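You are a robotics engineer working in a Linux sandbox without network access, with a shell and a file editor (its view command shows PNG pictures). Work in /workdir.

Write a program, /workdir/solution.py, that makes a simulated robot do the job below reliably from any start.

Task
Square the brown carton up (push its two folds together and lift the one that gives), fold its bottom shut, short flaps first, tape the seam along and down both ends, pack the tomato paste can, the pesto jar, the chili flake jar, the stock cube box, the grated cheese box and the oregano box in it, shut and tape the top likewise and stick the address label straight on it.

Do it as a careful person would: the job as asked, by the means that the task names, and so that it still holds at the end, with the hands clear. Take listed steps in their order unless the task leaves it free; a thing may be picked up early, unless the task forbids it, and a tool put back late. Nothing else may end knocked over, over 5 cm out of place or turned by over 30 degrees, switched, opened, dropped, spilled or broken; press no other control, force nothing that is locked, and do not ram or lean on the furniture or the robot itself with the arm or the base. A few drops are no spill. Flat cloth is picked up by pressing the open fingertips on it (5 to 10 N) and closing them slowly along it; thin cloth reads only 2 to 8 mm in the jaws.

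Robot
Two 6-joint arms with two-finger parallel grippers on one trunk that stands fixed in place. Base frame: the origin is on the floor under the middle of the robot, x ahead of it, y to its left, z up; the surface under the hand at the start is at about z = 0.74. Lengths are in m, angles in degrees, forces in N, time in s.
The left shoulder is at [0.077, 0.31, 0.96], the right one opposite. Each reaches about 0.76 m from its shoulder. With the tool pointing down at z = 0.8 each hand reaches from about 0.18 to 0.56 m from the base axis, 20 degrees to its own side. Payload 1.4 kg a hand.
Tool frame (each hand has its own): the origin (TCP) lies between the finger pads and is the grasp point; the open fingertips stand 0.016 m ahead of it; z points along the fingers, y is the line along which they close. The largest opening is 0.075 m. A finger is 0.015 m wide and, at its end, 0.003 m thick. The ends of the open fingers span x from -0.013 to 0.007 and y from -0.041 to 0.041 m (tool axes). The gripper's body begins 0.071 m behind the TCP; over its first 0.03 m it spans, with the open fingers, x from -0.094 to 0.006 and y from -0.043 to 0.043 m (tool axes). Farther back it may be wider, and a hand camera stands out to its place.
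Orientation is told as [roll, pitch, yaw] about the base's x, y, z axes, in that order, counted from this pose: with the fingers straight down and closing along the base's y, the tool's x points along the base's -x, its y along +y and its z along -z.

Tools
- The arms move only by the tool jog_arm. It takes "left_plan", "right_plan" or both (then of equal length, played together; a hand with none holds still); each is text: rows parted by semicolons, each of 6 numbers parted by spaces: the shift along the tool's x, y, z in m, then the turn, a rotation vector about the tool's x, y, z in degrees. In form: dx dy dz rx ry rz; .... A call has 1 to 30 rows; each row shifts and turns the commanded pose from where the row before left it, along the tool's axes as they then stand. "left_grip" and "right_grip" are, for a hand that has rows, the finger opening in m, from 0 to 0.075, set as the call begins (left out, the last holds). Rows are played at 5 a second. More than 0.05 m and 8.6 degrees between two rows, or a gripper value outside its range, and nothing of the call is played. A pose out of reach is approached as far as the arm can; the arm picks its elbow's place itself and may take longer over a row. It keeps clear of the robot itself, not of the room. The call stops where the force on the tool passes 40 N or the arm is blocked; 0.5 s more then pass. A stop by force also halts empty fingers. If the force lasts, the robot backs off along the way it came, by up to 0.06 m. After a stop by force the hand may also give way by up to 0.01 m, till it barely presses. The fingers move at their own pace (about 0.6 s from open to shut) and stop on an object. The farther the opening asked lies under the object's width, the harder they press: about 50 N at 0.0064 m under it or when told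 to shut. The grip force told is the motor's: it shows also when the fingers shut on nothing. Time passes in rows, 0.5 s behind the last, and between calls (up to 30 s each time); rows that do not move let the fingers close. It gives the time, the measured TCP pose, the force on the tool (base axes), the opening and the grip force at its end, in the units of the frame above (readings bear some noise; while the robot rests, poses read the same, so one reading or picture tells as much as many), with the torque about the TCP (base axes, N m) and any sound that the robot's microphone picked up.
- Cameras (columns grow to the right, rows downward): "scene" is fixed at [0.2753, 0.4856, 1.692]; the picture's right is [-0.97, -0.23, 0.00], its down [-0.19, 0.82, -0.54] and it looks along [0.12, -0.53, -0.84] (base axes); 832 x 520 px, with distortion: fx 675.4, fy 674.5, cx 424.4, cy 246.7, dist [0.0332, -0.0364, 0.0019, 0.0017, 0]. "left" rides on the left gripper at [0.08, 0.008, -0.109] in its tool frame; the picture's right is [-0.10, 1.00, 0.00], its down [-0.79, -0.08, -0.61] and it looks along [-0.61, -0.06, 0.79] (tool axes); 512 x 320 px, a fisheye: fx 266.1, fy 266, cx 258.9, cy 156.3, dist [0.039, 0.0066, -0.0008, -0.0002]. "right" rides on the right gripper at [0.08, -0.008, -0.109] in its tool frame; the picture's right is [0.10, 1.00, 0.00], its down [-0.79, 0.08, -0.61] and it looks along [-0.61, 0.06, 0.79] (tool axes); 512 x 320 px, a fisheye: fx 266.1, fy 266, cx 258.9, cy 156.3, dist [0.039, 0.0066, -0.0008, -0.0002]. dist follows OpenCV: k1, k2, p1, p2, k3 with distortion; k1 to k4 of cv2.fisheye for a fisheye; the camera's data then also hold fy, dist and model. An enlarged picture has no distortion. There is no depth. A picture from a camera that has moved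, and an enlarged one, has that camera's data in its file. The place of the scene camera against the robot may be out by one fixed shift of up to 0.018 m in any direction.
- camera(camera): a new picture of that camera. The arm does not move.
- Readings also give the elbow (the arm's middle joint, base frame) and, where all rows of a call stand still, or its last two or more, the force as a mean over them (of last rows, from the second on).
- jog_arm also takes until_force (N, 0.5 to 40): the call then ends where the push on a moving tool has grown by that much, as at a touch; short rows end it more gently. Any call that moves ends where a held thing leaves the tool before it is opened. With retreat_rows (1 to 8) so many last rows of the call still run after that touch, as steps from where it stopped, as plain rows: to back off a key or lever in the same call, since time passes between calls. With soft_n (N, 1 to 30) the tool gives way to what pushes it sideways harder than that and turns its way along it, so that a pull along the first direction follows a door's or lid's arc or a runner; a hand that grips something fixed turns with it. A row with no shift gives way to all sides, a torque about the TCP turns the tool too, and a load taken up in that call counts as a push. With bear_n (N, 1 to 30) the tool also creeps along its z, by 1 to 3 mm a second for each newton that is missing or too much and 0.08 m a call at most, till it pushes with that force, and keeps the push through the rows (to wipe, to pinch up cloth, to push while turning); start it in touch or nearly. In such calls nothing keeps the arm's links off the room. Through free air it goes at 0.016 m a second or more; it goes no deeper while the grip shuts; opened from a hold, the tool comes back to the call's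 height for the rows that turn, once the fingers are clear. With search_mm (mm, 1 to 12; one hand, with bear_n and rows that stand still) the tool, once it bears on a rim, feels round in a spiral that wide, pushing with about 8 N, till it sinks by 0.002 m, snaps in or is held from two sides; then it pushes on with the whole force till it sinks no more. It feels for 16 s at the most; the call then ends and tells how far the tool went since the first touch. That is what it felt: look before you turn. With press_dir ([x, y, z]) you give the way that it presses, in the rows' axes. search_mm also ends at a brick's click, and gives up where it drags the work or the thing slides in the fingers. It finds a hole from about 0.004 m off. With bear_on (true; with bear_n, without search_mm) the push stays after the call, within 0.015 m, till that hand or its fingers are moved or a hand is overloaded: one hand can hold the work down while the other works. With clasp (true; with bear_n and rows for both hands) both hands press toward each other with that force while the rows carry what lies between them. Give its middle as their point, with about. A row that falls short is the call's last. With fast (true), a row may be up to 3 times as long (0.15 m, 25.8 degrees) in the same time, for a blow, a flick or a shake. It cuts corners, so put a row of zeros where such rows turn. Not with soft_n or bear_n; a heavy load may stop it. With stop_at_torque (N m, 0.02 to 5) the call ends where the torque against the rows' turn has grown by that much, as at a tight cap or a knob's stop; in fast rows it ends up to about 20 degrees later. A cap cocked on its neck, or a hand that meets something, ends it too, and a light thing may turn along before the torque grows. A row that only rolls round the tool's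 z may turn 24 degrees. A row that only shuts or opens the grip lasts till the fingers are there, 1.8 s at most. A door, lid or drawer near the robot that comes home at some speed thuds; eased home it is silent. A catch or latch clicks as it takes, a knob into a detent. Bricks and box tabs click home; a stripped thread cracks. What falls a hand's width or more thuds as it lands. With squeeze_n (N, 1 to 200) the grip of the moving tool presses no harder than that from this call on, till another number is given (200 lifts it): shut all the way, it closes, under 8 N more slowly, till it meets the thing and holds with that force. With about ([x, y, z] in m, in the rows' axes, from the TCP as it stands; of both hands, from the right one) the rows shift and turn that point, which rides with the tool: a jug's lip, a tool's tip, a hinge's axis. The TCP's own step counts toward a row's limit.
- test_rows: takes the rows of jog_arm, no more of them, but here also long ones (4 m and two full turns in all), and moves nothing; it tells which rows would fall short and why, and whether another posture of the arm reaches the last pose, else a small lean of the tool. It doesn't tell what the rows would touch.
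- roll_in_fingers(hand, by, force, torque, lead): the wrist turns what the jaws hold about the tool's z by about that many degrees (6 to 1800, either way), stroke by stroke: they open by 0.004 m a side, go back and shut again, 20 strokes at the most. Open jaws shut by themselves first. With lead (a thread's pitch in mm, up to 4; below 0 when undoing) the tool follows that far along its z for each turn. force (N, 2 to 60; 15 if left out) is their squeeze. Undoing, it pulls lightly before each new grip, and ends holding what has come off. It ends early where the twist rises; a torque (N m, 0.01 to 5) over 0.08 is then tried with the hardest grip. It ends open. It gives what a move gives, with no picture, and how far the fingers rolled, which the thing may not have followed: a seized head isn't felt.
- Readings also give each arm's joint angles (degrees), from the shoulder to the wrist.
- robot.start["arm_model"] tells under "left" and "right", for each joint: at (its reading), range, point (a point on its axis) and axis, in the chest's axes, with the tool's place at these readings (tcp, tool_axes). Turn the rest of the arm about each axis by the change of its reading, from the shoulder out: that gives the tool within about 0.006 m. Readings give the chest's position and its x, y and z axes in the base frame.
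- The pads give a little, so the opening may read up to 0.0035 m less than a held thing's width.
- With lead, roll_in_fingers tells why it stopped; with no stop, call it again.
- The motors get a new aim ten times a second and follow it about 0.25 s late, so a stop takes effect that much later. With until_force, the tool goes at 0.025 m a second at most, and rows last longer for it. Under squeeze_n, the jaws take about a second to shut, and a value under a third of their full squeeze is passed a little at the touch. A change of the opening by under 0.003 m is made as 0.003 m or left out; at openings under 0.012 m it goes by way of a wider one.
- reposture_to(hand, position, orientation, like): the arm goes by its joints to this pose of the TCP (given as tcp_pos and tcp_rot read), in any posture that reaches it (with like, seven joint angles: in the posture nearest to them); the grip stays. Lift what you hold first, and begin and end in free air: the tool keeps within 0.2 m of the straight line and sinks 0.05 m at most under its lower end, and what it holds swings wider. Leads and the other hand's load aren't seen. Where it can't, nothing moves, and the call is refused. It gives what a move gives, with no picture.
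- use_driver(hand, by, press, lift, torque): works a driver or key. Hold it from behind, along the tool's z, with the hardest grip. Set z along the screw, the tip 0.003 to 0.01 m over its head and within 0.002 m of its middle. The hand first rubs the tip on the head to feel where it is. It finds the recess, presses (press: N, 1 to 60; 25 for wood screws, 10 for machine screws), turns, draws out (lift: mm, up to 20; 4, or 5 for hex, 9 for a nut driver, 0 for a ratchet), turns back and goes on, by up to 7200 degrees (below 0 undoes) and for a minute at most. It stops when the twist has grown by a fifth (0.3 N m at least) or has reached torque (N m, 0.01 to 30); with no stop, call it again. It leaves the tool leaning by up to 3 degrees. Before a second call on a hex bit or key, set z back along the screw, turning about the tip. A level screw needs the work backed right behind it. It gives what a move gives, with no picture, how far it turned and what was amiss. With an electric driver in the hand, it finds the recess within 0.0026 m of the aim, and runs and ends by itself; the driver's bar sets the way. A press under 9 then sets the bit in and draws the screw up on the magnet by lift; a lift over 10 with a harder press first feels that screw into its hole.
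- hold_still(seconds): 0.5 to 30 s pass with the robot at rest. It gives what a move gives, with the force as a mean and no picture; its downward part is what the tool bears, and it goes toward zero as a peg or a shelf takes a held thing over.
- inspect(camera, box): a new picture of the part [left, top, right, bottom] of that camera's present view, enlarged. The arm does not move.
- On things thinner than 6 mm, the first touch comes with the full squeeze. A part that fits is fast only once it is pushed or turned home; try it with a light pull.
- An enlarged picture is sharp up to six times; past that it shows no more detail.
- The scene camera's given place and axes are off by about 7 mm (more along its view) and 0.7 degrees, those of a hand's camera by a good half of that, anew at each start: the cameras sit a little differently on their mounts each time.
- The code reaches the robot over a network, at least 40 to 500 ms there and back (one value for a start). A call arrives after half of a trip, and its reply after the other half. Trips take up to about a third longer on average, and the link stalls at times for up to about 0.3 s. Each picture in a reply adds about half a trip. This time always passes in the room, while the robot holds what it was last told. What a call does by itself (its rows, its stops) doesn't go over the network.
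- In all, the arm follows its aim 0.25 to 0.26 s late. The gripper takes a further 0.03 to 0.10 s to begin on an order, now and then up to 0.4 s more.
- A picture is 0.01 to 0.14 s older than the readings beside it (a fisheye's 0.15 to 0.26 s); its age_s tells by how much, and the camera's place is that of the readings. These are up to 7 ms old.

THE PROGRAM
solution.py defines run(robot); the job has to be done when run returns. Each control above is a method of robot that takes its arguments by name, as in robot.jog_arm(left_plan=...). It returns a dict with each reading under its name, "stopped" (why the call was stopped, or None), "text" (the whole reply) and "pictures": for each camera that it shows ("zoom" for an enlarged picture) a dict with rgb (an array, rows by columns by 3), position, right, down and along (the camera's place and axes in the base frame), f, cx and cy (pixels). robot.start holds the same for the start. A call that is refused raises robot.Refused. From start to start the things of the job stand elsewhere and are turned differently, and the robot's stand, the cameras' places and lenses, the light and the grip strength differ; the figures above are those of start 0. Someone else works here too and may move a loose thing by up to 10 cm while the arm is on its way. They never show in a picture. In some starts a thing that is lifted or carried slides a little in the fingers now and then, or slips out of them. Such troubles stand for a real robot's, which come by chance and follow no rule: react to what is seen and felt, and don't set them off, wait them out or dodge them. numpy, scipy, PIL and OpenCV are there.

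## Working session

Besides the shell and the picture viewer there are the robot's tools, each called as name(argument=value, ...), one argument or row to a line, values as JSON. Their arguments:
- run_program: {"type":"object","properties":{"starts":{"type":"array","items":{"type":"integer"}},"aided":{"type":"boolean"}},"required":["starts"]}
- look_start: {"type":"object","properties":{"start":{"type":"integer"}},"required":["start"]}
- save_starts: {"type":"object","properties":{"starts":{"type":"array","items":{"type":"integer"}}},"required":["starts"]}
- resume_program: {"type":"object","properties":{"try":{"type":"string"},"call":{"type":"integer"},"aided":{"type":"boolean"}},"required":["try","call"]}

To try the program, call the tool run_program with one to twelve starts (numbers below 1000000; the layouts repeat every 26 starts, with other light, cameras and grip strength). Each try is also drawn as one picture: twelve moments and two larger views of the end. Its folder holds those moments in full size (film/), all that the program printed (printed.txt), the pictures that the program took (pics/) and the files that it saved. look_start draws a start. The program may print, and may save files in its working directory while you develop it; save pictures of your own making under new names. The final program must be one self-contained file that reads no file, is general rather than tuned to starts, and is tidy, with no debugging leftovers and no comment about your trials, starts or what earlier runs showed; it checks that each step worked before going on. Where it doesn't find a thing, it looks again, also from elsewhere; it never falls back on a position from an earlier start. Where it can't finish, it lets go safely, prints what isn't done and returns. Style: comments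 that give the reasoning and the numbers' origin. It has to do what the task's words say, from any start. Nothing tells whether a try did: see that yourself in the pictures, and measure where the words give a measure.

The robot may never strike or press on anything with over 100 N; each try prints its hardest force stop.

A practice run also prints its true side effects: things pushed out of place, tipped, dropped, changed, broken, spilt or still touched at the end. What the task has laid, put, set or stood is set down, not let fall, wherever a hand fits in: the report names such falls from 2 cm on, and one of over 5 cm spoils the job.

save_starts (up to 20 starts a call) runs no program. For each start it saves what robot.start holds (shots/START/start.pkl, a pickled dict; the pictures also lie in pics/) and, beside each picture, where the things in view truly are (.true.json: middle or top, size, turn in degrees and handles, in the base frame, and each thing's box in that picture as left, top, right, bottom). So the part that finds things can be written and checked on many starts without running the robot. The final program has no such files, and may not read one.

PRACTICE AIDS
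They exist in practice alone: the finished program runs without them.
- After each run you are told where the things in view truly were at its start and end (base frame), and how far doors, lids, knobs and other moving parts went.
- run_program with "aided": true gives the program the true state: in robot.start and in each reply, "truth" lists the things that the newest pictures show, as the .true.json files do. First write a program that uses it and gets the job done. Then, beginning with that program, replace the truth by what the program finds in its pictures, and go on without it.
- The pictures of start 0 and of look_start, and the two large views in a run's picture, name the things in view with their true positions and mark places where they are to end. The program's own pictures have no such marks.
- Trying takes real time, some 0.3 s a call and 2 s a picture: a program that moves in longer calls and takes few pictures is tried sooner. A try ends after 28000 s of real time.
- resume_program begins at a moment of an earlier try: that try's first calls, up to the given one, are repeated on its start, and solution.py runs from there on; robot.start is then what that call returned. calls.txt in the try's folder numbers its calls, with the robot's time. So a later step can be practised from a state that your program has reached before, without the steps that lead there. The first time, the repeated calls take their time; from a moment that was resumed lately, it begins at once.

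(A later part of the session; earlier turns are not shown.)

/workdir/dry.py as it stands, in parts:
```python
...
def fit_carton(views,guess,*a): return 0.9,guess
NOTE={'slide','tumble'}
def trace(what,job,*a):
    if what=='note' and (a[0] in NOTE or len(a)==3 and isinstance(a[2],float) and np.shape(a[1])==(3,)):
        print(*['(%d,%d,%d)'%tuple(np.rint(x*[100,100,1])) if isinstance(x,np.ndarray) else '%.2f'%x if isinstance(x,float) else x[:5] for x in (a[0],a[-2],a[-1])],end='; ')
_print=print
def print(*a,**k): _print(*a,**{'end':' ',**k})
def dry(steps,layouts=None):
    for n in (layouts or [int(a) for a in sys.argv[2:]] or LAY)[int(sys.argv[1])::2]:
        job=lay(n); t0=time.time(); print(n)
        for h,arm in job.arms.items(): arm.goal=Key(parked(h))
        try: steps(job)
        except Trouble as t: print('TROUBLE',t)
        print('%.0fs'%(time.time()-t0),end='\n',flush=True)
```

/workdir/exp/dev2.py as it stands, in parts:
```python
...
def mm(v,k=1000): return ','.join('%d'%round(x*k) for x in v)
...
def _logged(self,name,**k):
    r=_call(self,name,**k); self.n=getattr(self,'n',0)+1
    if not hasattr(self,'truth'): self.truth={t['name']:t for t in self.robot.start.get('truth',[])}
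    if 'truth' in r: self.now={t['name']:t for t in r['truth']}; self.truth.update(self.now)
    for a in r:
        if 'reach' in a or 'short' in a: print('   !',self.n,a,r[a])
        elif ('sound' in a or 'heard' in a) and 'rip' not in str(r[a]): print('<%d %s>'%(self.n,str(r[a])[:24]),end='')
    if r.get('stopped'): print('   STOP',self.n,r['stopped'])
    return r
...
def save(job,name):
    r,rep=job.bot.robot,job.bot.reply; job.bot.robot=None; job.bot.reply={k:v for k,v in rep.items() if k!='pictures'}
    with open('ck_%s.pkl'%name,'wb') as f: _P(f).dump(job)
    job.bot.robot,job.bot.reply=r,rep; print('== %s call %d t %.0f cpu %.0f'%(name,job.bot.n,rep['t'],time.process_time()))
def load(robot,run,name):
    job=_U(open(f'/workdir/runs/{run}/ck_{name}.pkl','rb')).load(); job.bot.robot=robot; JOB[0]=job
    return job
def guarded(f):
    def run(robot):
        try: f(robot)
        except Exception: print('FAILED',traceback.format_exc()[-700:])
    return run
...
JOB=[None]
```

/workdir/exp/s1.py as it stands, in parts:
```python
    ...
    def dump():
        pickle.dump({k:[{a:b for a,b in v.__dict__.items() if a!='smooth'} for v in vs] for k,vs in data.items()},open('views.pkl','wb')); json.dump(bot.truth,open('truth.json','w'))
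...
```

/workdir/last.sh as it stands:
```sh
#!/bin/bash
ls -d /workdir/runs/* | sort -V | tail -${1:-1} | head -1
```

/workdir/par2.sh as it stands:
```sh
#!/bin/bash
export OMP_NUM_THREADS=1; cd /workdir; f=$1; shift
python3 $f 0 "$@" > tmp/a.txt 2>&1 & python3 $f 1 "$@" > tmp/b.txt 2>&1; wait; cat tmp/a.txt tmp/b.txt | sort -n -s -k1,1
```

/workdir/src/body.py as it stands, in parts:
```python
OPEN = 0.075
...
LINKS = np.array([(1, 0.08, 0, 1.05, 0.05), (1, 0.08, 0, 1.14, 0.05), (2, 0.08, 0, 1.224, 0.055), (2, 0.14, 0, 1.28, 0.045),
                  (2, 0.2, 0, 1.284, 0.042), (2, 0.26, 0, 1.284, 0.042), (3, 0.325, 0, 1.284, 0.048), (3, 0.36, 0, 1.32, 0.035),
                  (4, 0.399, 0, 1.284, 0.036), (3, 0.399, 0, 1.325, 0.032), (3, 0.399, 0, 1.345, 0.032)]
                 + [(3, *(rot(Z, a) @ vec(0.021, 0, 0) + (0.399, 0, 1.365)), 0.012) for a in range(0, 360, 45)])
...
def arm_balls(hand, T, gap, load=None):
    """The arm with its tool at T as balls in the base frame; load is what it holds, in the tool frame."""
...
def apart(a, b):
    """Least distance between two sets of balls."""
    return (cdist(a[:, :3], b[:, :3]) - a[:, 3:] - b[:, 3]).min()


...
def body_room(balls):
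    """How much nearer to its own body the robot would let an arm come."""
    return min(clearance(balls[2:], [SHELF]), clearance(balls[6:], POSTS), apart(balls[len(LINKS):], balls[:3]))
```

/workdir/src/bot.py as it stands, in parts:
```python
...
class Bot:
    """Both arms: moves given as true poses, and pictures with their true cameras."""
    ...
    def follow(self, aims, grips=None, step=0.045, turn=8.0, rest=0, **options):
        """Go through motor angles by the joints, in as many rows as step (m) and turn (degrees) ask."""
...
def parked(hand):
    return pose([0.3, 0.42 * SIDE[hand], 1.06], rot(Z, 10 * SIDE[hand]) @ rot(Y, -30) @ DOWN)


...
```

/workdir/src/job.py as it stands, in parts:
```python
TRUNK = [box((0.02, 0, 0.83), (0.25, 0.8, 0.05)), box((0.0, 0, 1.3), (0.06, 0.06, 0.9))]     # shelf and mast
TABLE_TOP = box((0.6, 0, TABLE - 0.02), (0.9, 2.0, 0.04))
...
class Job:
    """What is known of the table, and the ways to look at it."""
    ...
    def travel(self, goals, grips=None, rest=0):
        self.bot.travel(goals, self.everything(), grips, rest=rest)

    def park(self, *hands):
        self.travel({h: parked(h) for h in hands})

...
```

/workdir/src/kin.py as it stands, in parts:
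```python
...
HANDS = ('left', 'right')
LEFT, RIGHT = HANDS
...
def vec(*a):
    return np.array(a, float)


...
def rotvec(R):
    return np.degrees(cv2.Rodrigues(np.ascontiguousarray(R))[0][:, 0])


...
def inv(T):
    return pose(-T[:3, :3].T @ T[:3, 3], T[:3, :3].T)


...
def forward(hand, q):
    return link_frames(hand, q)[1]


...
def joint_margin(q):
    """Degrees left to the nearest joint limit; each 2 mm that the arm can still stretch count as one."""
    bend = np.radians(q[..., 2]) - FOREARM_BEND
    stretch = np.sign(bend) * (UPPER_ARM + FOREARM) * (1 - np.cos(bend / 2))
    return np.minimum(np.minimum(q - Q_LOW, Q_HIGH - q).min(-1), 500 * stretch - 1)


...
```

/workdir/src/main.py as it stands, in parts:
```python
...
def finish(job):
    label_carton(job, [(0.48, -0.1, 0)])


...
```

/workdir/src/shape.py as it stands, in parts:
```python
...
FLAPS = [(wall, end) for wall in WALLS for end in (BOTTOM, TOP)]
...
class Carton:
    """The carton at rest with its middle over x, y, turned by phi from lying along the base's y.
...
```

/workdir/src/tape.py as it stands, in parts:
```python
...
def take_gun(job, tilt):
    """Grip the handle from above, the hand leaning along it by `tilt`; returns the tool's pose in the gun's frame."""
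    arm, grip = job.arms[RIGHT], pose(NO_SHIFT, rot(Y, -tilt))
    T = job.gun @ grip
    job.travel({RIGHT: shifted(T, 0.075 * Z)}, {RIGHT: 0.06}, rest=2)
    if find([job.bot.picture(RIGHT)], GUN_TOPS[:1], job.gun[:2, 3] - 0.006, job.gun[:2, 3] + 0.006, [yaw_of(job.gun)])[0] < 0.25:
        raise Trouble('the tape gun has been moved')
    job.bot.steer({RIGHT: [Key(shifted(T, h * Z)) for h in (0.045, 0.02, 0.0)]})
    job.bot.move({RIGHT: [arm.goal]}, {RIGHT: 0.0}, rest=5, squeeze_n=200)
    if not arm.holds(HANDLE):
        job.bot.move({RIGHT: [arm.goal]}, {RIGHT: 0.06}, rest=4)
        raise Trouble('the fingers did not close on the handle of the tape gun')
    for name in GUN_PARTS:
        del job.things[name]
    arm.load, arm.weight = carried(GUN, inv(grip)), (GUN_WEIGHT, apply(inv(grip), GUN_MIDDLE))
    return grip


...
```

```bash
cd /workdir && python3 - <<'E'
s=open('dry.py').read()
s=s.replace("NOTE={'slide','tumble'}","""find_gun=find_label=find_goods=lambda *a:None
def glance(views,name,solid,reach): return solid[0]
def label_near(views,edge,*a): return 1,edge
def find(*a): return 1,None
_look=Job.look
Job.look=lambda s,h,p,count=1,**k:_look(s,h,p,1,**k)
_play=Bot.follow
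def _f2(self,aims,grips=None,*a,**k):
    _play(self,aims,grips)
    for h,g in (grips or {}).items():
        if g==0 and k.get('squeeze_n'): self.arms[h].gap=0.022 if h==RIGHT else 0.045
Bot.follow=_f2
NOTE={'slide','tumble'}""")
s=s.replace("""    if what=='note' and (a[0]""","""    if what=='note' and a[0]=='restage': print('RS',a[1][:4],'%.1f %.1f;'%a[2:]); return
    if what=='note' and a[0] in('over','label seen'): return
    if what=='note' and (a[0]""")
s=s.replace("x[:5] for","x[:6] for")
open('dry.py','w').write(s)
E
cat > tmp/p1.py <<'E'
exec(open('/workdir/dry.py').read())
def steps(job):
    for name,stage in STAGES[1:]:
        t=time.time(); stage(job); print('[%.0f]'%(time.time()-t))
dry(steps)
E
timeout 570 ./par2.sh tmp/p1.py 7 12
```

```text
  File "/workdir/tmp/p1.py", line 5, in <module>
    dry(steps)
    ~~~^^^^^^^
  File "<string>", line 43, in dry
  File "/workdir/tmp/p1.py", line 4, in steps
    t=time.time(); stage(job); print('[%.0f]'%(time.time()-t))
                   ~~~~~^^^^^
  File "/workdir/src/main.py", line 31, in finish
    label_carton(job, [(0.48, -0.1, 0)])
    ~~~~~~~~~~~~^^^^^^^^^^^^^^^^^^^^^^^^
  File "/workdir/src/label.py", line 75, in label_carton
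    job.do(stick_label, liked)
    ~~~~~~^^^^^^^^^^^^^^^^^^^^
  File "/workdir/src/job.py", line 170, in do
    here = rate(plan, 0.0)
  File "/workdir/src/job.py", line 15, in rate
    for merit in step:
                 ^^^^
  File "/workdir/src/label.py", line 40, in stick_label
    merit, pitch, twist = max(((stance(*option), *option) for option in itertools.product((32, 38, 26), (0, 10, 20, 30, -10, -20))), key=first)
                          ~~~^^^^^^^^^^^^^^^^^^^^^^^^^^^^^^^^^^^^^^^^^^^^^^^^^^^^^^^^^^^^^^^^^^^^^^^^^^^^^^^^^^^^^^^^^^^^^^^^^^^^^^^^^^^^^^^^^^
  File "/workdir/src/label.py", line 40, in <genexpr>
    merit, pitch, twist = max(((stance(*option), *option) for option in itertools.product((32, 38, 26), (0, 10, 20, 30, -10, -20))), key=first)
                                ~~~~~~^^^^^^^^^
  File "/workdir/src/label.py", line 38, in stance
    ease(pinches(place, LAY[::7] + AWAY[1:], 35, twist), 0.012, job.around() + carton.panels)) - abs(twist) / 200
                        ~~~~~~~~~^~~~~~~~~~
TypeError: can only concatenate list (not "tuple") to list
  File "/workdir/tmp/p1.py", line 5, in <module>
    dry(steps)
    ~~~^^^^^^^
  File "<string>", line 43, in dry
  File "/workdir/tmp/p1.py", line 4, in steps
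    t=time.time(); stage(job); print('[%.0f]'%(time.time()-t))
                   ~~~~~^^^^^
  File "/workdir/src/main.py", line 31, in finish
    label_carton(job, [(0.48, -0.1, 0)])
    ~~~~~~~~~~~~^^^^^^^^^^^^^^^^^^^^^^^^
  File "/workdir/src/label.py", line 75, in label_carton
    job.do(stick_label, liked)
    ~~~~~~^^^^^^^^^^^^^^^^^^^^
  File "/workdir/src/job.py", line 170, in do
    here = rate(plan, 0.0)
  File "/workdir/src/job.py", line 15, in rate
    for merit in step:
                 ^^^^
  File "/workdir/src/label.py", line 40, in stick_label
    merit, pitch, twist = max(((stance(*option), *option) for option in itertools.product((32, 38, 26), (0, 10, 20, 30, -10, -20))), key=first)
                          ~~~^^^^^^^^^^^^^^^^^^^^^^^^^^^^^^^^^^^^^^^^^^^^^^^^^^^^^^^^^^^^^^^^^^^^^^^^^^^^^^^^^^^^^^^^^^^^^^^^^^^^^^^^^^^^^^^^^^
  File "/workdir/src/label.py", line 40, in <genexpr>
    merit, pitch, twist = max(((stance(*option), *option) for option in itertools.product((32, 38, 26), (0, 10, 20, 30, -10, -20))), key=first)
                                ~~~~~~^^^^^^^^^
  File "/workdir/src/label.py", line 38, in stance
    ease(pinches(place, LAY[::7] + AWAY[1:], 35, twist), 0.012, job.around() + carton.panels)) - abs(twist) / 200
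                        ~~~~~~~~~^~~~~~~~~~
TypeError: can only concatenate list (not "tuple") to list
7 openin (46,-20,5) 0.35; slide (50,-21,0) 0.93; openin (50,-21,0) 0.93; [2] tip_ov (50,-21,0) 0.74; tumble (42,-7,6) 0.74; fold (42,-7,6) 0.47; fold (42,-7,6) 0.02; slide (46,-9,36) 0.79; fold (46,-9,36) 0.79; [36] tape (46,-9,36) 1.00; [7] tip_ov (46,-9,36) 1.86; tumble (52,-9,24) 1.86; tip_ov (52,-9,24) 0.70; tumble (32,-4,0) 0.70; pack_n (32,-4,0) 2.00; pack_n (32,-4,0) 2.00; pack_n (32,-4,0) 2.00; pack_n (32,-4,0) 2.00; pack_n (32,-4,0) 2.00; pack_n (32,-4,0) 2.00; [61] fold (32,-4,0) 1.04; close_ (32,-4,0) -0.79; slide (44,-7,24) 0.77; close_ (44,-7,24) 0.77; [5] tape (44,-7,24) -2.92; slide (54,-9,18) 1.00; tape (54,-9,18) 1.00; [6] Traceback (most recent call last):
12 openin (50,-5,25) 0.35; slide (50,-5,6) 0.95; openin (50,-5,6) 0.95; [3] tip_ov (50,-5,0) 0.74; tumble (42,-6,6) 0.74; fold (42,-6,6) 0.47; fold (42,-6,6) 0.11; slide (46,-9,36) 0.79; fold (46,-9,36) 0.79; [48] tape (46,-9,36) 1.00; [3] tip_ov (46,-9,36) 1.69; tumble (52,-9,24) 1.69; tip_ov (52,-9,24) 0.37; slide (52,-9,0) 0.74; tip_ov (52,-9,0) 0.74; tumble (32,6,0) 0.74; pack_n (32,6,0) 2.00; pack_n (32,6,0) 2.00; pack_n (32,6,0) 2.00; pack_n (32,6,0) 2.00; pack_n (32,6,0) 2.00; pack_n (32,6,0) 2.00; [88] fold (32,6,0) 1.04; close_ (32,6,0) -1.64; slide (44,-6,24) 0.82; close_ (44,-6,24) 0.82; [5] tape (44,-6,24) -2.90; slide (54,-9,18) 0.73; tape (54,-9,18) 0.73; [5] Traceback (most recent call last):
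```

```bash
cd /workdir && sed -i 's/\bLAY\b/LAYING/g' src/label.py && python3 - <<'E'
s=open('dry.py').read()
s=s.replace("        except Trouble as t: print('TROUBLE',t)\n","        except Trouble as t: print('TROUBLE',t)\n        except Exception: import traceback; print(' | '.join(l.strip()[:110] for l in traceback.format_exc().splitlines() if '^' not in l)[-330:])\n")
open('dry.py','w').write(s)
s=open('exp/dev2.py').read()
s=s.replace("""def trace(what,job,*a):
""","""def trace(what,job,*a):
    if what=='glance': print('[glance %s %d d%s]'%(a[0][:5],100*a[1],mm(a[2][:2])),end=''); return
""")
s=s.replace("print('FAILED',traceback.format_exc()[-700:])","print('FAILED',' | '.join(l.strip()[:130] for l in traceback.format_exc().splitlines() if '^' not in l)[-500:])")
s+='''NAMES='survey square bottom btape packed top ttape label gun'.split()
def stages(robot,run=None,ck=None,last='gun'):
    job=load(robot,run,ck) if run else Job(robot); JOB[0]=job
    for n,(name,stage) in list(zip(NAMES,STAGES))[NAMES.index(ck)+1 if run else 0:NAMES.index(last)+1]:
        stage(job); save(job,n)
    job.park(*HANDS)
'''
open('exp/dev2.py','w').write(s)
E
cat > exp/t2.py <<'E'
@guarded
def run(robot): stages(robot)
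E
./mk.sh exp/dev2.py exp/t2.py; cat mk.sh show.sh outs.sh; cat > tmp/p2.py <<'E'
exec(open('/workdir/dry.py').read())
def steps(job):
    job.carton=Carton((0.5,-0.11,10),3,90,{f:90.0 for f in FLAPS}); finish(job)
dry(steps)
E
timeout 570 ./par2.sh tmp/p2.py
```

```text
#!/bin/bash
cd /workdir; cat src/{kin,cam,shape,fit,body,bot,see,find,plan,job,survey,square,turn,flaps,tape,pack,label,main}.py "$@" > solution.py
#!/bin/bash
d=$(/workdir/last.sh); echo $d; tail -${1:-30} $d/out.txt | cut -c1-${2:-220}
#!/bin/bash
# out.txt of every start of the last run (or run $3): last $1 lines, $2 wide
cd /workdir; n=${3:-$(basename $(./last.sh) | cut -d_ -f1)}
for d in $(ls -d runs/${n}_* | sort -t t -k3 -n); do echo "--- $d"; tail -n ${1:-40} $d/out.txt | cut -c1-${2:-200}; done
0 stick_ (50,-11,10) 0.95; 1s
1 stick_ (50,-11,10) 0.95; 1s
2 stick_ (50,-11,10) 0.95; 1s
3 stick_ (50,-11,10) 0.95; 1s
4 stick_ (50,-11,10) 0.95; 1s
5 stick_ (50,-11,10) 0.95; 1s
6 stick_ (50,-11,10) 0.95; 1s
7 stick_ (50,-11,10) 0.95; 1s
8 stick_ (50,-11,10) 0.95; 1s
9 stick_ (50,-11,10) 0.95; 1s
10 stick_ (50,-11,10) 0.95; 1s
11 stick_ (50,-11,10) 0.95; 1s
12 stick_ (50,-11,10) 0.95; 1s
13 stick_ (50,-11,10) 0.95; 1s
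14 stick_ (50,-11,10) 0.95; 1s
15 stick_ (50,-11,10) 0.95; 1s
16 stick_ (50,-11,10) 0.95; 1s
17 stick_ (50,-11,10) 0.95; 1s
18 stick_ (50,-11,10) 0.95; 1s
19 stick_ (50,-11,10) 0.95; 1s
20 stick_ (50,-11,10) 0.95; 1s
21 stick_ (50,-11,10) 0.95; 1s
22 stick_ (50,-11,10) 0.95; 1s
24 stick_ (50,-11,10) 0.95; 1s
```

run_program(
  starts=[7,12],
  aided=true,
)

```text
start 7: the program ran to its end; ended at 418 s after 185 calls; force stops 0; side effects: none; picture: runs/090_start7/film.png
truly, at the start (base frame, m): brown carton middle [0.451, -0.115, 0.742], turned -85.0 degrees; tomato paste can middle [0.545, 0.136, 0.78], turned 83.0 degrees; brown carton inside top [0.407, -0.119, 0.828], turned -85.0 degrees; pesto jar middle [0.447, 0.14, 0.782], turned 88.0 degrees; chili flake jar middle [0.349, 0.143, 0.784], turned 93.0 degrees; stock cube box middle [0.548, 0.236, 0.764], turned 87.0 degrees; grated cheese box middle [0.45, 0.24, 0.778], turned 92.0 degrees; oregano box middle [0.352, 0.243, 0.774], turned 86.0 degrees; address label middle [0.608, -0.493, 0.815], turned -89.0 degrees; brown carton front bottom flap middle [0.357, -0.123, 0.742], turned to 0.0 degrees (shut 90.0, open 0.0); brown carton left bottom flap middle [0.358, -0.088, 0.749], turned to 0.0 degrees (shut 90.0, open 0.0); brown carton back bottom flap middle [0.373, -0.293, 0.752], turned to 0.0 degrees (shut 90.0, open 0.0); brown carton left wall middle [0.448, -0.08, 0.749], turned to 2.0 degrees (shut 90.0, open 0.0); brown carton back wall middle [0.467, -0.284, 0.752], turned to 178.0 degrees (shut 90.0, open 0.0); brown carton left top flap middle [0.537, -0.072, 0.749], turned to 0.0 degrees (shut 90.0, open 0.0); brown carton front top flap middle [0.544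, -0.106, 0.742], turned to 0.0 degrees (shut 90.0, open 0.0)
truly, at the end (base frame, m): brown carton middle [0.38, -0.162, 0.876], turned -62.0 degrees; brown carton inside top [0.457, -0.121, 0.921], turned -62.0 degrees; chili flake jar middle [0.349, 0.143, 0.784], turned 93.0 degrees; stock cube box middle [0.548, 0.236, 0.764], turned 87.0 degrees; grated cheese box middle [0.45, 0.24, 0.778], turned 92.0 degrees; oregano box middle [0.352, 0.243, 0.774], turned 86.0 degrees; address label middle [0.608, -0.493, 0.815], turned -89.0 degrees; red tape gun middle [0.402, -0.629, 0.778], turned 90.0 degrees; packing board middle [0.403, -0.628, 0.744], turned -90.0 degrees; brown carton left wall middle [0.401, -0.014, 0.876], turned to 89.4 degrees (shut 90.0, open 0.0); brown carton left bottom flap middle [0.42, -0.053, 0.923], turned to 89.7 degrees (shut 90.0, open 0.0); brown carton back bottom flap middle [0.504, -0.098, 0.953], turned to 53.1 degrees (shut 90.0, open 0.0); red napkin middle [0.619, -0.708, 0.758], its own corners [[0.614, -0.793, 0.741], [0.533, -0.675, 0.741], [0.562, -0.663, 0.741], [0.719, -0.675, 0.741]], 29% lying open; brown carton left top flap middle [0.401, -0.014, 0.787], turned to 0.0 degrees (shut 90.0, open 0.0); brown carton front bottom flap middle [0.411, -0.146, 0.953], turned to 53.1 degrees (shut 90.0, open 0.0); brown carton back wall middle [0.535, -0.082, 0.876], turned to 90.6 degrees (shut 90.0, open 0.0)
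truly, parts that move: brown carton front bottom flap turns from 90 (shut) to 0 (open) degrees: 0 at the start, -1.3 to 90.3 on the way, 53.1 at the end; brown carton left bottom flap turns from 90 (shut) to 0 (open) degrees: 0 at the start, -0.2 to 147.6 on the way, 89.7 at the end; brown carton back bottom flap turns from 90 (shut) to 0 (open) degrees: 0 at the start, -1.8 to 90.3 on the way, 53.1 at the end; brown carton left wall turns from 90 (shut) to 0 (open) degrees: 2 at the start, 2 to 135 on the way, 89.4 at the end; brown carton back wall turns from 90 (shut) to 0 (open) degrees: 178 at the start, 45 to 178 on the way, 90.6 at the end; brown carton left top flap turns from 90 (shut) to 0 (open) degrees: 0 at the start, 0 to 0 on the way, 0 at the end; brown carton front top flap turns from 90 (shut) to 0 (open) degrees: 0 at the start, 0 to 4.2 on the way, 0.9 at the end; brown carton back top flap turns from 90 (shut) to 0 (open) degrees: 0 at the start, 0 to 0 on the way, 0 at the end

start 12: the program ran to its end; ended at 75 s after 35 calls; force stops 0; side effects: none; picture: runs/090_start12/film.png
truly, at the start (base frame, m): brown carton middle [0.463, 0.03, 0.742], turned -65.0 degrees; tomato paste can middle [0.362, 0.371, 0.78], turned -94.0 degrees; brown carton inside top [0.422, 0.011, 0.828], turned -65.0 degrees; pesto jar middle [0.46, 0.373, 0.782], turned -89.0 degrees; chili flake jar middle [0.558, 0.374, 0.784], turned -84.0 degrees; stock cube box middle [0.364, 0.271, 0.764], turned -90.0 degrees; grated cheese box middle [0.462, 0.273, 0.778], turned -85.0 degrees; oregano box middle [0.56, 0.274, 0.774], turned -91.0 degrees; address label middle [0.554, -0.37, 0.815], turned -80.0 degrees; brown carton left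 bottom flap middle [0.366, 0.024, 0.749], turned to 0.0 degrees (shut 90.0, open 0.0); brown carton front bottom flap middle [0.377, -0.01, 0.742], turned to 0.0 degrees (shut 90.0, open 0.0); brown carton back bottom flap middle [0.448, -0.164, 0.752], turned to 0.0 degrees (shut 90.0, open 0.0); brown carton left wall middle [0.448, 0.062, 0.749], turned to 2.0 degrees (shut 90.0, open 0.0); brown carton back wall middle [0.534, -0.125, 0.752], turned to 178.0 degrees (shut 90.0, open 0.0); goods board middle [0.461, 0.323, 0.744], turned -89.0 degrees; brown carton left top flap middle [0.53, 0.099, 0.749], turned to 0.0 degrees (shut 90.0, open 0.0)
truly, at the end (base frame, m): brown carton middle [0.463, 0.03, 0.742], turned -65.0 degrees; tomato paste can middle [0.362, 0.371, 0.78], turned -94.0 degrees; brown carton inside top [0.422, 0.011, 0.828], turned -65.0 degrees; pesto jar middle [0.46, 0.373, 0.782], turned -89.0 degrees; chili flake jar middle [0.558, 0.374, 0.784], turned -84.0 degrees; stock cube box middle [0.364, 0.271, 0.764], turned -90.0 degrees; grated cheese box middle [0.462, 0.273, 0.778], turned -85.0 degrees; oregano box middle [0.56, 0.274, 0.774], turned -91.0 degrees; address label middle [0.554, -0.37, 0.815], turned -80.0 degrees; red tape gun middle [0.398, -0.466, 0.778], turned 86.0 degrees; packing board middle [0.399, -0.466, 0.744], turned -94.0 degrees; red napkin middle [0.619, -0.558, 0.758], its own corners [[0.614, -0.643, 0.741], [0.533, -0.525, 0.741], [0.562, -0.513, 0.741], [0.719, -0.525, 0.741]], 29% lying open; goods board middle [0.461, 0.323, 0.744], turned -89.0 degrees; label feeder middle [0.58, -0.365, 0.777], turned -80.0 degrees
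truly, parts that move: brown carton left bottom flap turns from 90 (shut) to 0 (open) degrees: 0 at the start, 0 to 0 on the way, 0 at the end; brown carton front bottom flap turns from 90 (shut) to 0 (open) degrees: 0 at the start, 0 to 0 on the way, 0 at the end; brown carton back bottom flap turns from 90 (shut) to 0 (open) degrees: 0 at the start, 0 to 0 on the way, 0 at the end; brown carton left wall turns from 90 (shut) to 0 (open) degrees: 2 at the start, 2 to 2 on the way, 2 at the end; brown carton back wall turns from 90 (shut) to 0 (open) degrees: 178 at the start, 178 to 178 on the way, 178 at the end; brown carton left top flap turns from 90 (shut) to 0 (open) degrees: 0 at the start, 0 to 0 on the way, 0 at the end; brown carton right bottom flap turns from 90 (shut) to 0 (open) degrees: -0 at the start, -0 to -0 on the way, -0 at the end; brown carton front top flap turns from 90 (shut) to 0 (open) degrees: 0 at the start, 0 to 0 on the way, 0 at the end
```

```bash
cd /workdir && ./outs.sh 40 420
```

```text
--- runs/090_start7
[edge 83][instruction 71][tape 71][label 56 e-4,0][gun 39 e-3,2][chili 51 e0,4][grated 64 e1,3][pesto 53 e0,3][stock 42 e-1,1][tomato 41 e-1,2][oregano 72 e1,4][goods 40 e-1,1]== survey call 52 t 102 cpu 10
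52 opening (0.458,-0.199,4.99) 0.35
52 slide (0.502,-0.198,0) 0.925
64 LOOK 97,97 k0 501,-200,-1 sh3 4,-0,0,1/1,0,1,0 | true k0 503,-199,-0 sh2 0,0,0,1/1,0,0,0 t0
64 opening (0.501,-0.2,-0.676) 0.925
67 close look (-0.00437,-0.000296,-0.04) {(20,10) (12,30)}
69 floor (0.743,0.741)
71 felt {-0.00326 -0.003} 0.403
72 gave 0.0108
83 LOOK 81,9 k0 495,-204,-3 sh87 -3,2,2,0/0,-1,0,1 | true k0 495,-204,-2 sh87 -3,0,0,-0/0,0,0,1 t0
== square call 83 t 172 cpu 14
83 tip_over (0.495,-0.204,-2.69) 0.727
83 tumble (0.495,-0.204,-2.69) (0.422,-0.072,6) 0.727
86 pinch left 2.6 (1.18,0.165,-1.06)
91 pinch right 2.6 (-0.571,-0.377,0.675)
96 pinch left 2.6 (1.65,1.3,0.625)
102 pinch left 2.5 (0.913,1.11,-0.0635)
107 pinch right 2.6 (-0.702,-1.14,-0.34)
113 LOOK 77,32 k1 422,-74,8 sh90 0,2,-0,-4/0,1,0,1 | true k1 418,-72,8 sh91 1,1,0,0/0,1,0,-0 t0
113 fold (0.422,-0.0743,8.44) -0.0414
113 slide (0.422,-0.072,0) 0.451
116 pinch left 2.5 (1.23,2.6,-0.512)
119 pinch right 2.6 (-1.73,-0.266,-0.211)
126 LOOK 78,78 k1 420,-74,-1 sh92 2,2,-2,-3/1,4,-0,-1 | true k1 418,-75,-1 sh94 1,1,0,-1/1,4,-0,-0 t0
126 fold (0.42,-0.0743,-1.25) 0.501
146 LOOK 83,80 k1 415,-78,-2 sh90 0,88,-2,88/2,4,0,-3 | true k1 415,-79,-2 sh91 -1,90,-1,88/2,0,0,-3 t0
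146 fold (0.415,-0.0785,-1.7) -0.192
146 slide (0.442,-0.12,30) 0.701
150 felt {-0.00356 -0.00315}
157 LOOK 61,61 k1 449,-124,25 sh91 2,88,-2,88/1,3,4,-3 | true k1 449,-126,27 sh90 -1,89,-1,88/1,3,4,-3 t0
157 fold (0.449,-0.124,25.3) 0.307
179 LOOK 67,43 k1 458,-121,28 sh90 54,88,53,88/3,3,3,-3 | true k1 458,-122,28 sh89 53,90,53,88/3,0,3,-3 t0
== bottom call 179 t 404 cpu 57
[tape 77]FAILED line 2670, in stages | stage(job); save(job,n) | File "solution.py", line 2534, in tape_bottom | seal(job, BOTTOM, [(0.47, -0.12, 30), (0.46, -0.11, 10), (0.48, -0.07, 38)]) | File "solution.py", line 2206, in seal | shift_gun(job, nearer_place(job)) | File "solution.py", line 2093, in shift_gun | grip = take_gun(job, least_tilt(job.arms[RIGHT], start, F)) | File "solution.py", line 2066, in take_gun 
--- runs/090_start12
   STOP 34 stopped in row 6 (right hand): the arm was blocked; the commanded pose is now the measured one
FAILED el(goals, self.everything(), grips, rest=rest) | File "solution.py", line 821, in travel | self.follow({h: [self.arms[h].command(Key(T)) for T in w[1:]] for h, w in ways.items()}, grips, rest=rest) | File "solution.py", line 771, in follow | self.play({h: r + r[-1:] * rest for h, r in rows.items()}, grips, **options) | File "solution.py", line 741, in play | raise Trouble(stopped) | <run_path>.Trouble: stopped
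```

```bash
cd /workdir && python3 - <<'E'
s=open('exp/dev2.py').read()
i=s.index("        except Exception: print('FAILED'"); j=s.index('\n',i)
s=s[:i]+"        except Exception as e: print('FAILED',repr(e)[:200],' < '.join('%s:%d'%(f.name,f.lineno) for f in traceback.extract_tb(e.__traceback__)[::-1][:7]))"+s[j:]
open('exp/dev2.py','w').write(s)
E
tail -4 runs/090_start12/calls.txt | cut -c1-700; tail -4 runs/090_start7/calls.txt | cut -c1-200; ls runs/090_start7/pics | tail -4;  ls runs/090_start12/pics | tail -4; ls runs/090_start12/film
```

```text
32 71.6 s jog_arm
33 72.0 s camera
34 74.1 s jog_arm
35 75.3 s reposture_to
182 410.9 s jog_arm
183 411.1 s camera
184 417.9 s jog_arm
185 418.1 s camera
218_right.json
218_right.png
220_right.json
220_right.png
038_right.json
038_right.png
042_right.json
042_right.png
00_0s.png
01_4s.png
02_11s.png
03_20s.png
04_27s.png
05_34s.png
06_40s.png
07_48s.png
08_54s.png
09_59s.png
10_72s.png
11_75s.png
```

```bash
cd /workdir && python3 -c "
import cv2,numpy as np
a=cv2.imread('runs/090_start12/film/11_75s.png'); b=cv2.imread('runs/090_start7/pics/220_right.png'); print(a.shape)
a=cv2.resize(a,(int(a.shape[1]*320/a.shape[0]),320))
cv2.imwrite('tmp/m.png',np.hstack([a,b]))"
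```

```text
(400, 640, 3)
```

View /workdir/tmp/m.png

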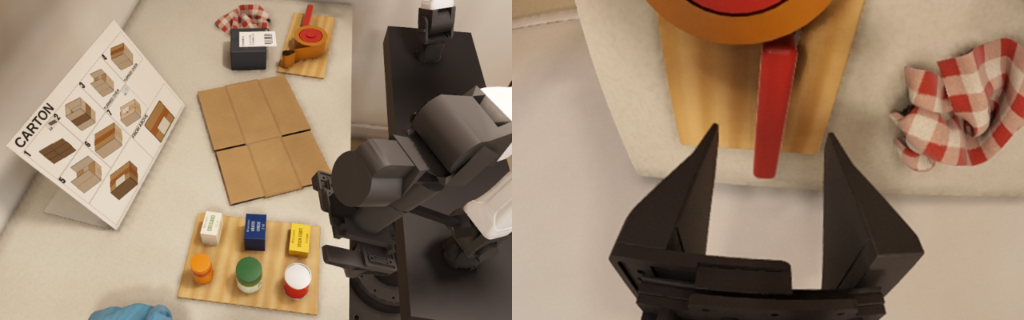

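```bash
cd /workdir && sed -i 's/GUN_TOPS\[:1\], job.gun\[:2, 3\] - 0.006/GUN_TOPS[1:], job.gun[:2, 3] - 0.006/' src/tape.py && cat >> exp/dev2.py <<'E'
_play0=Bot.play
def _play1(self,aims,grips=None,**o):
    was={h:self.arms[h].aim for h in aims}
    try: return _play0(self,aims,grips,**o)
    except Trouble as t:
        import re
        m=re.search(r'row (\d+)',str(t)); i=int(m.group(1)) if m else 1
        for h,q in aims.items():
            q=[was[h]]+q
            print('    ',h[0],len(q)-1,'rows; aims',*[mm(a,1) for a in q[max(i-2,0):i+1]],'read',mm(self.reply[h+'_joint angles'],1),'tcp',mm(self.reply[h+'_tcp_pos']),'F',mm(self.reply[h+'_wrist_force'],1))
        raise
Bot.play=_play1
E
cat > exp/t2.py <<'E'
@guarded
def run(robot): stages(robot,last='survey')
E
./mk.sh exp/dev2.py exp/t2.py; sed -n '/^LIMITS\|^RANGE\|^def joint_margin/,+8p' src/kin.py | head -40
```

```text
def joint_margin(q):
    """Degrees left to the nearest joint limit; each 2 mm that the arm can still stretch count as one."""
    bend = np.radians(q[..., 2]) - FOREARM_BEND
    stretch = np.sign(bend) * (UPPER_ARM + FOREARM) * (1 - np.cos(bend / 2))
    return np.minimum(np.minimum(q - Q_LOW, Q_HIGH - q).min(-1), 500 * stretch - 1)


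def joint_axes(hand, frames):
    """A point on each joint's axis and its direction, for links that stand at frames."""
```

run_program(
  starts=[12],
)

```text
start 12: the program ran to its end; ended at 75 s after 35 calls; force stops 0; side effects: none; picture: runs/091_start12/film.png
truly, at the start (base frame, m): brown carton middle [0.463, 0.03, 0.742], turned -65.0 degrees; tomato paste can middle [0.362, 0.371, 0.78], turned -94.0 degrees; brown carton inside top [0.422, 0.011, 0.828], turned -65.0 degrees; pesto jar middle [0.46, 0.373, 0.782], turned -89.0 degrees; chili flake jar middle [0.558, 0.374, 0.784], turned -84.0 degrees; stock cube box middle [0.364, 0.271, 0.764], turned -90.0 degrees; grated cheese box middle [0.462, 0.273, 0.778], turned -85.0 degrees; oregano box middle [0.56, 0.274, 0.774], turned -91.0 degrees; address label middle [0.554, -0.37, 0.815], turned -80.0 degrees; brown carton left bottom flap middle [0.366, 0.024, 0.749], turned to 0.0 degrees (shut 90.0, open 0.0); brown carton front bottom flap middle [0.377, -0.01, 0.742], turned to 0.0 degrees (shut 90.0, open 0.0); brown carton back bottom flap middle [0.448, -0.164, 0.752], turned to 0.0 degrees (shut 90.0, open 0.0); brown carton left wall middle [0.448, 0.062, 0.749], turned to 2.0 degrees (shut 90.0, open 0.0); brown carton back wall middle [0.534, -0.125, 0.752], turned to 178.0 degrees (shut 90.0, open 0.0); goods board middle [0.461, 0.323, 0.744], turned -89.0 degrees; brown carton left top flap middle [0.53, 0.099, 0.749], turned to 0.0 degrees (shut 90.0, open 0.0)
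truly, at the end (base frame, m): brown carton middle [0.463, 0.03, 0.742], turned -65.0 degrees; tomato paste can middle [0.362, 0.371, 0.78], turned -94.0 degrees; brown carton inside top [0.422, 0.011, 0.828], turned -65.0 degrees; pesto jar middle [0.46, 0.373, 0.782], turned -89.0 degrees; chili flake jar middle [0.558, 0.374, 0.784], turned -84.0 degrees; stock cube box middle [0.364, 0.271, 0.764], turned -90.0 degrees; grated cheese box middle [0.462, 0.273, 0.778], turned -85.0 degrees; oregano box middle [0.56, 0.274, 0.774], turned -91.0 degrees; address label middle [0.554, -0.37, 0.815], turned -80.0 degrees; red tape gun middle [0.398, -0.466, 0.778], turned 86.0 degrees; packing board middle [0.399, -0.466, 0.744], turned -94.0 degrees; red napkin middle [0.619, -0.558, 0.758], its own corners [[0.614, -0.643, 0.741], [0.533, -0.525, 0.741], [0.562, -0.513, 0.741], [0.719, -0.525, 0.741]], 29% lying open; goods board middle [0.461, 0.323, 0.744], turned -89.0 degrees; label feeder middle [0.58, -0.365, 0.777], turned -80.0 degrees
truly, parts that move: brown carton left bottom flap turns from 90 (shut) to 0 (open) degrees: 0 at the start, 0 to 0 on the way, 0 at the end; brown carton front bottom flap turns from 90 (shut) to 0 (open) degrees: 0 at the start, 0 to 0 on the way, 0 at the end; brown carton back bottom flap turns from 90 (shut) to 0 (open) degrees: 0 at the start, 0 to 0 on the way, 0 at the end; brown carton left wall turns from 90 (shut) to 0 (open) degrees: 2 at the start, 2 to 2 on the way, 2 at the end; brown carton back wall turns from 90 (shut) to 0 (open) degrees: 178 at the start, 178 to 178 on the way, 178 at the end; brown carton left top flap turns from 90 (shut) to 0 (open) degrees: 0 at the start, 0 to 0 on the way, 0 at the end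; brown carton right bottom flap turns from 90 (shut) to 0 (open) degrees: -0 at the start, -0 to -0 on the way, -0 at the end; brown carton front top flap turns from 90 (shut) to 0 (open) degrees: 0 at the start, 0 to 0 on the way, 0 at the end
```

```bash
cd /workdir && ./outs.sh 40 420
```

```text
--- runs/091_start12
   STOP 34 stopped in row 6 (right hand): the arm was blocked; the commanded pose is now the measured one
     r 6 rows; aims -69,26,99,62,34,100 -69,26,99,62,34,100 -69,26,99,62,34,100 read -68,26,0,96,65,36,97 tcp 345,-575,983 F 0,0,0
FAILED Trouble('stopped in row 6 (right hand): the arm was blocked; the commanded pose is now the measured one') play:741 < _play1:2675 < follow:771 < travel:821 < travel:1338 < look:1375 < survey:1517
```

```bash
cd /workdir && sed -n '/^Q_LOW/,/^def inverse/p' src/kin.py | head -60; grep -n "^Q_LOW\|^AXES\|^POINTS" src/kin.py; cat > tmp/p2.py <<'E'
exec(open('/workdir/off.py').read())
for q in ((-69,26,99,62,34,100),(-68,26,96,65,36,97)):
    q=vec(*q); T=forward(RIGHT,q); b=arm_balls(RIGHT,T,OPEN); print(T[:3,3],T[:3,2],T[:3,0],joint_margin(q),body_room(b),[round(apart(b[len(LINKS):],b[i:i+1]),3) for i in range(11)])
E
python3 tmp/p2.py
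```

```text
Q_LOW = vec(-148, -88, 2, -88, 2, -118)
Q_HIGH = vec(173, 118, 175, 88, 178, 118)
UPPER_ARM, FOREARM, FOREARM_BEND = 0.264, math.hypot(0.245, 0.06), math.atan2(0.06, 0.245)
WRIST_LINK = 0.074
WRIST_IN_TOOL = vec(-0.044, 0, -0.1664)


def joint_lines(hand):
    s = SIDE[hand]
    y = 0.3 * s
    points = np.array([[0.06, y, 0.919], [0.08, y, 0.96], [0.08, y, 1.224], [0.325, y, 1.284],
                       [0.399, y, 1.284], [0.399, y, 1.284]])
    return points, np.array([-s * Z, Y, Y, Y, s * Z, -s * X])


def link_frames(hand, q):
    """How each of the six links has moved from the zero posture, and the tool's pose."""
    points, dirs = joint_lines(hand)
    T, frames = np.eye(4), []
    for p, a, dq in zip(points, dirs, np.asarray(q, float) - Q_ZERO):
        R = from_rotvec(a * dq)
        T = T @ pose(p - R @ p, R)
        frames.append(T)
    return frames, T @ pose([0.5654, 0.3 * SIDE[hand], 1.24], np.column_stack([-Z, Y, X]))


def forward(hand, q):
    return link_frames(hand, q)[1]


def inverse(hand, T):
103:Q_LOW = vec(-148, -88, 2, -88, 2, -118)
[ 0.341 -0.58   0.975] [ 0.75   0.361 -0.555] [ 0.612 -0.056  0.789] 18.0 0.15441343632879267 [np.float64(0.212), np.float64(0.196), np.float64(0.195), np.float64(0.154), np.float64(0.101), np.float64(0.049), np.float64(-0.002), np.float64(-0.011), np.float64(-0.062), np.float64(-0.023), np.float64(-0.003)]
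[ 0.345 -0.577  0.982] [ 0.723  0.369 -0.583] [0.623 0.016 0.782] 21.0 0.1618820750017736 [np.float64(0.213), np.float64(0.197), np.float64(0.191), np.float64(0.151), np.float64(0.099), np.float64(0.047), np.float64(-0.002), np.float64(-0.011), np.float64(-0.062), np.float64(-0.023), np.float64(-0.003)]
```

```bash
cd /workdir && grep -l test_rows exp/*.py | tail -3; f=$(grep -l test_rows exp/*.py | tail -1); cat $f | cut -c1-260 | head -30
```

```text
exp/h1.py
def run(robot):
    bot=Bot(robot); rng=np.random.default_rng(0); data=[]
    rest = {h: pose([0.3, 0.42 * SIDE[h], 1.06], rot(Z, 10 * SIDE[h]) @ rot(Y, -30) @ DOWN) for h in HANDS}
    bot.travel(rest,TRUNK+[TABLE_TOP],{h:0.03 for h in HANDS})
    for i in range(700):
        h=HANDS[i%2] if i%4==0 else RIGHT; arm=bot.arms[h]
        while True:
            q=rng.uniform(Q_LOW+3,Q_HIGH-3); q[0]=rng.uniform(-40,110)*(1 if h==RIGHT else -1)*(1 if True else 1)
            q[0]=abs(q[0])*np.sign(q[0])
            T=forward(h,q)
            if T[2,3]<0.76 or T[2,3]>1.3 or T[0,3]<0.05 or np.abs(inverse(h,T)-q).max()>0.1: continue
            b=arm.balls(T)
            if min(clearance(b,TRUNK),apart(b,bot.arms[OTHER[h]].balls()))<0.0 or i%5==1 and q[2]>140: break
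        qs=np.linspace(arm.aim,q,31); P=[forward(h,a) for a in qs]
        plan=';'.join('%.5f %.5f %.5f %.3f %.3f %.3f'%(*D[:3,3],*rotvec(D[:3,:3])) for D in [inv(a)@b for a,b in zip(P,P[1:])])
        r=robot.test_rows(**{h+'_plan':plan})
        data.append((h,qs,bot.arms[OTHER[h]].aim,r['text']))
        if i<3: print(r)
    pickle.dump(data,open('probe.pkl','wb'))
```

```bash
cd /workdir && cat > exp/t3.py <<'E'
@guarded
def run(robot):
    bot=Bot(robot); data=[]; h=RIGHT; arm=bot.arms[h]
    bot.travel({k:parked(k) for k in HANDS},TRUNK+[TABLE_TOP],{k:OPEN for k in HANDS})
    bot.follow({h:[vec(-40,10,100,0,90,0)]})
    def test(goals):
        qs=[arm.aim]
        for g,n in goals: qs+=list(np.linspace(qs[-1],g,n+1)[1:])
        P=[forward(h,a) for a in qs]
        plan=';'.join('%.5f %.5f %.5f %.3f %.3f %.3f'%(*D[:3,3],*rotvec(D[:3,:3])) for D in [inv(a)@b for a,b in zip(P,P[1:])])
        return qs,robot.test_rows(**{h+'_plan':plan})['text']
    for j4 in (-80,-60,-30,0,30,60,80):
        for j6 in range(-110,111,20):
            for j5 in (4,176):
                qs,t=test([(vec(-40,10,100,j4,90,j6),8),(vec(-40,10,100,j4,j5,j6),22)])
                data.append((j4,j6,j5,qs,t))
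    pickle.dump(data,open('probe.pkl','wb'))
    for d in data[-14:-10]: print(d[:3],d[4][:300])
E
./mk.sh exp/dev2.py exp/t3.py
```

```text
(no output)
```

run_program(
  starts=[24],
)

```text
start 24: the program ran to its end; ended at 54 s after 170 calls; force stops 0; side effects: none; picture: runs/092_start24/film.png
truly, at the start (base frame, m): brown carton middle [0.39, 0.01, 0.742], turned -90.0 degrees; tomato paste can middle [0.317, 0.31, 0.78], turned -95.0 degrees; brown carton inside top [0.345, 0.01, 0.828], turned -90.0 degrees; pesto jar middle [0.415, 0.31, 0.782], turned -90.0 degrees; chili flake jar middle [0.513, 0.31, 0.784], turned -85.0 degrees; stock cube box middle [0.317, 0.21, 0.764], turned -91.0 degrees; grated cheese box middle [0.415, 0.21, 0.778], turned -86.0 degrees; oregano box middle [0.513, 0.21, 0.774], turned -92.0 degrees; address label middle [0.504, -0.395, 0.815], turned -90.0 degrees; brown carton front bottom flap middle [0.296, 0.01, 0.742], turned to 0.0 degrees (shut 90.0, open 0.0); brown carton left bottom flap middle [0.3, 0.045, 0.749], turned to 0.0 degrees (shut 90.0, open 0.0); goods board middle [0.415, 0.26, 0.744], turned -90.0 degrees; brown carton back bottom flap middle [0.296, -0.16, 0.752], turned to 0.0 degrees (shut 90.0, open 0.0); brown carton left wall middle [0.39, 0.045, 0.749], turned to 2.0 degrees (shut 90.0, open 0.0); brown carton right bottom flap middle [0.3, -0.195, 0.745], turned to -0.0 degrees (shut 90.0, open 0.0); brown carton back wall middle [0.39, -0.16, 0.752], turned to 178.0 degrees (shut 90.0, open 0.0)
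truly, at the end (base frame, m): brown carton middle [0.39, 0.01, 0.742], turned -90.0 degrees; tomato paste can middle [0.317, 0.31, 0.78], turned -95.0 degrees; brown carton inside top [0.345, 0.01, 0.828], turned -90.0 degrees; pesto jar middle [0.415, 0.31, 0.782], turned -90.0 degrees; chili flake jar middle [0.513, 0.31, 0.784], turned -85.0 degrees; stock cube box middle [0.317, 0.21, 0.764], turned -91.0 degrees; grated cheese box middle [0.415, 0.21, 0.778], turned -86.0 degrees; oregano box middle [0.513, 0.21, 0.774], turned -92.0 degrees; address label middle [0.504, -0.395, 0.815], turned -90.0 degrees; red napkin middle [0.569, -0.608, 0.758], its own corners [[0.564, -0.693, 0.741], [0.483, -0.575, 0.741], [0.512, -0.563, 0.741], [0.669, -0.575, 0.741]], 29% lying open; red tape gun middle [0.32, -0.485, 0.778], turned 90.0 degrees; goods board middle [0.415, 0.26, 0.744], turned -90.0 degrees; packing board middle [0.32, -0.485, 0.744], turned -90.0 degrees; label feeder middle [0.53, -0.395, 0.777], turned -90.0 degrees; blue t-shirt middle [0.597, 0.505, 0.784], its own corners (two of the hem, then the upper outer ends) [[0.709, 0.508, 0.743], [0.595, 0.505, 0.741], [0.697, 0.576, 0.741], [0.673, 0.445, 0.741]], the middle of its top edge [0.474, 0.536, 0.743], 12% lying open
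truly, parts that move: brown carton front bottom flap turns from 90 (shut) to 0 (open) degrees: 0 at the start, 0 to 0 on the way, 0 at the end; brown carton left bottom flap turns from 90 (shut) to 0 (open) degrees: 0 at the start, 0 to 0 on the way, 0 at the end; brown carton back bottom flap turns from 90 (shut) to 0 (open) degrees: 0 at the start, 0 to 0 on the way, 0 at the end; brown carton left wall turns from 90 (shut) to 0 (open) degrees: 2 at the start, 2 to 2 on the way, 2 at the end; brown carton right bottom flap turns from 90 (shut) to 0 (open) degrees: -0 at the start, -0 to -0 on the way, -0 at the end; brown carton back wall turns from 90 (shut) to 0 (open) degrees: 178 at the start, 178 to 178 on the way, 178 at the end; brown carton right wall turns from 90 (shut) to 0 (open) degrees: 2 at the start, 2 to 2 on the way, 2 at the end
```

```bash
cd /workdir && ./outs.sh 40 420; python3 - <<'E'
import pickle,re,glob,collections
d=pickle.load(open(sorted(glob.glob('/workdir/runs/092*/probe.pkl'))[-1],'rb'))
print(collections.Counter(re.sub(r'[-\d.]+','#',t)[:150] for *_,t in d).most_common(5))
E
```

```text
--- runs/092_start24
(80, -10, 4) every row is in reach
(80, -10, 176) every row is in reach
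(80, 10, 4) every row is in reach
(80, 10, 176) every row is in reach
[('every row is in reach', 168)]
```

```bash
cd /workdir && python3 - <<'E'
s=open('exp/dev2.py').read()
s=s.replace("    if r.get('stopped'): print('   STOP',self.n,r['stopped'])","    if r.get('stopped'): print('   STOP',self.n,r['stopped'][:70]); self.stop={a:b for a,b in r.items() if a!='pictures'}")
s=s.replace("""mm(self.reply[h+'_joint angles'],1),'tcp',mm(self.reply[h+'_tcp_pos']),'F',mm(self.reply[h+'_wrist_force'],1))""","""mm(self.stop[h+'_joint angles'],1),'tcp',mm(self.stop[h+'_tcp_pos']),'F',mm(self.stop[h+'_wrist_force'],1),'from',mm(q[0],1))""")
s=s.replace("        import re\n        m=re","        if not hasattr(self,'stop'): raise\n        import re\n        m=re")
open('exp/dev2.py','w').write(s)
E
cat > exp/t2.py <<'E'
@guarded
def run(robot):
    try: stages(robot,last='survey')
    finally: print(JOB[0].bot.stop['text']); print(JOB[0].bot.reply['text'])
E
./mk.sh exp/dev2.py exp/t2.py
```

```text
(no output)
```

resume_program(
  try="091_start12",
  call=0,
)

```text
refused: call: 1 to 35 in that try
```

```bash
cd /workdir && ./outs.sh 60 320 | grep -v "^left\|^chest"
```

```text
--- runs/092_start24
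(80, -10, 4) every row is in reach
(80, -10, 176) every row is in reach
(80, 10, 4) every row is in reach
(80, 10, 176) every row is in reach
```

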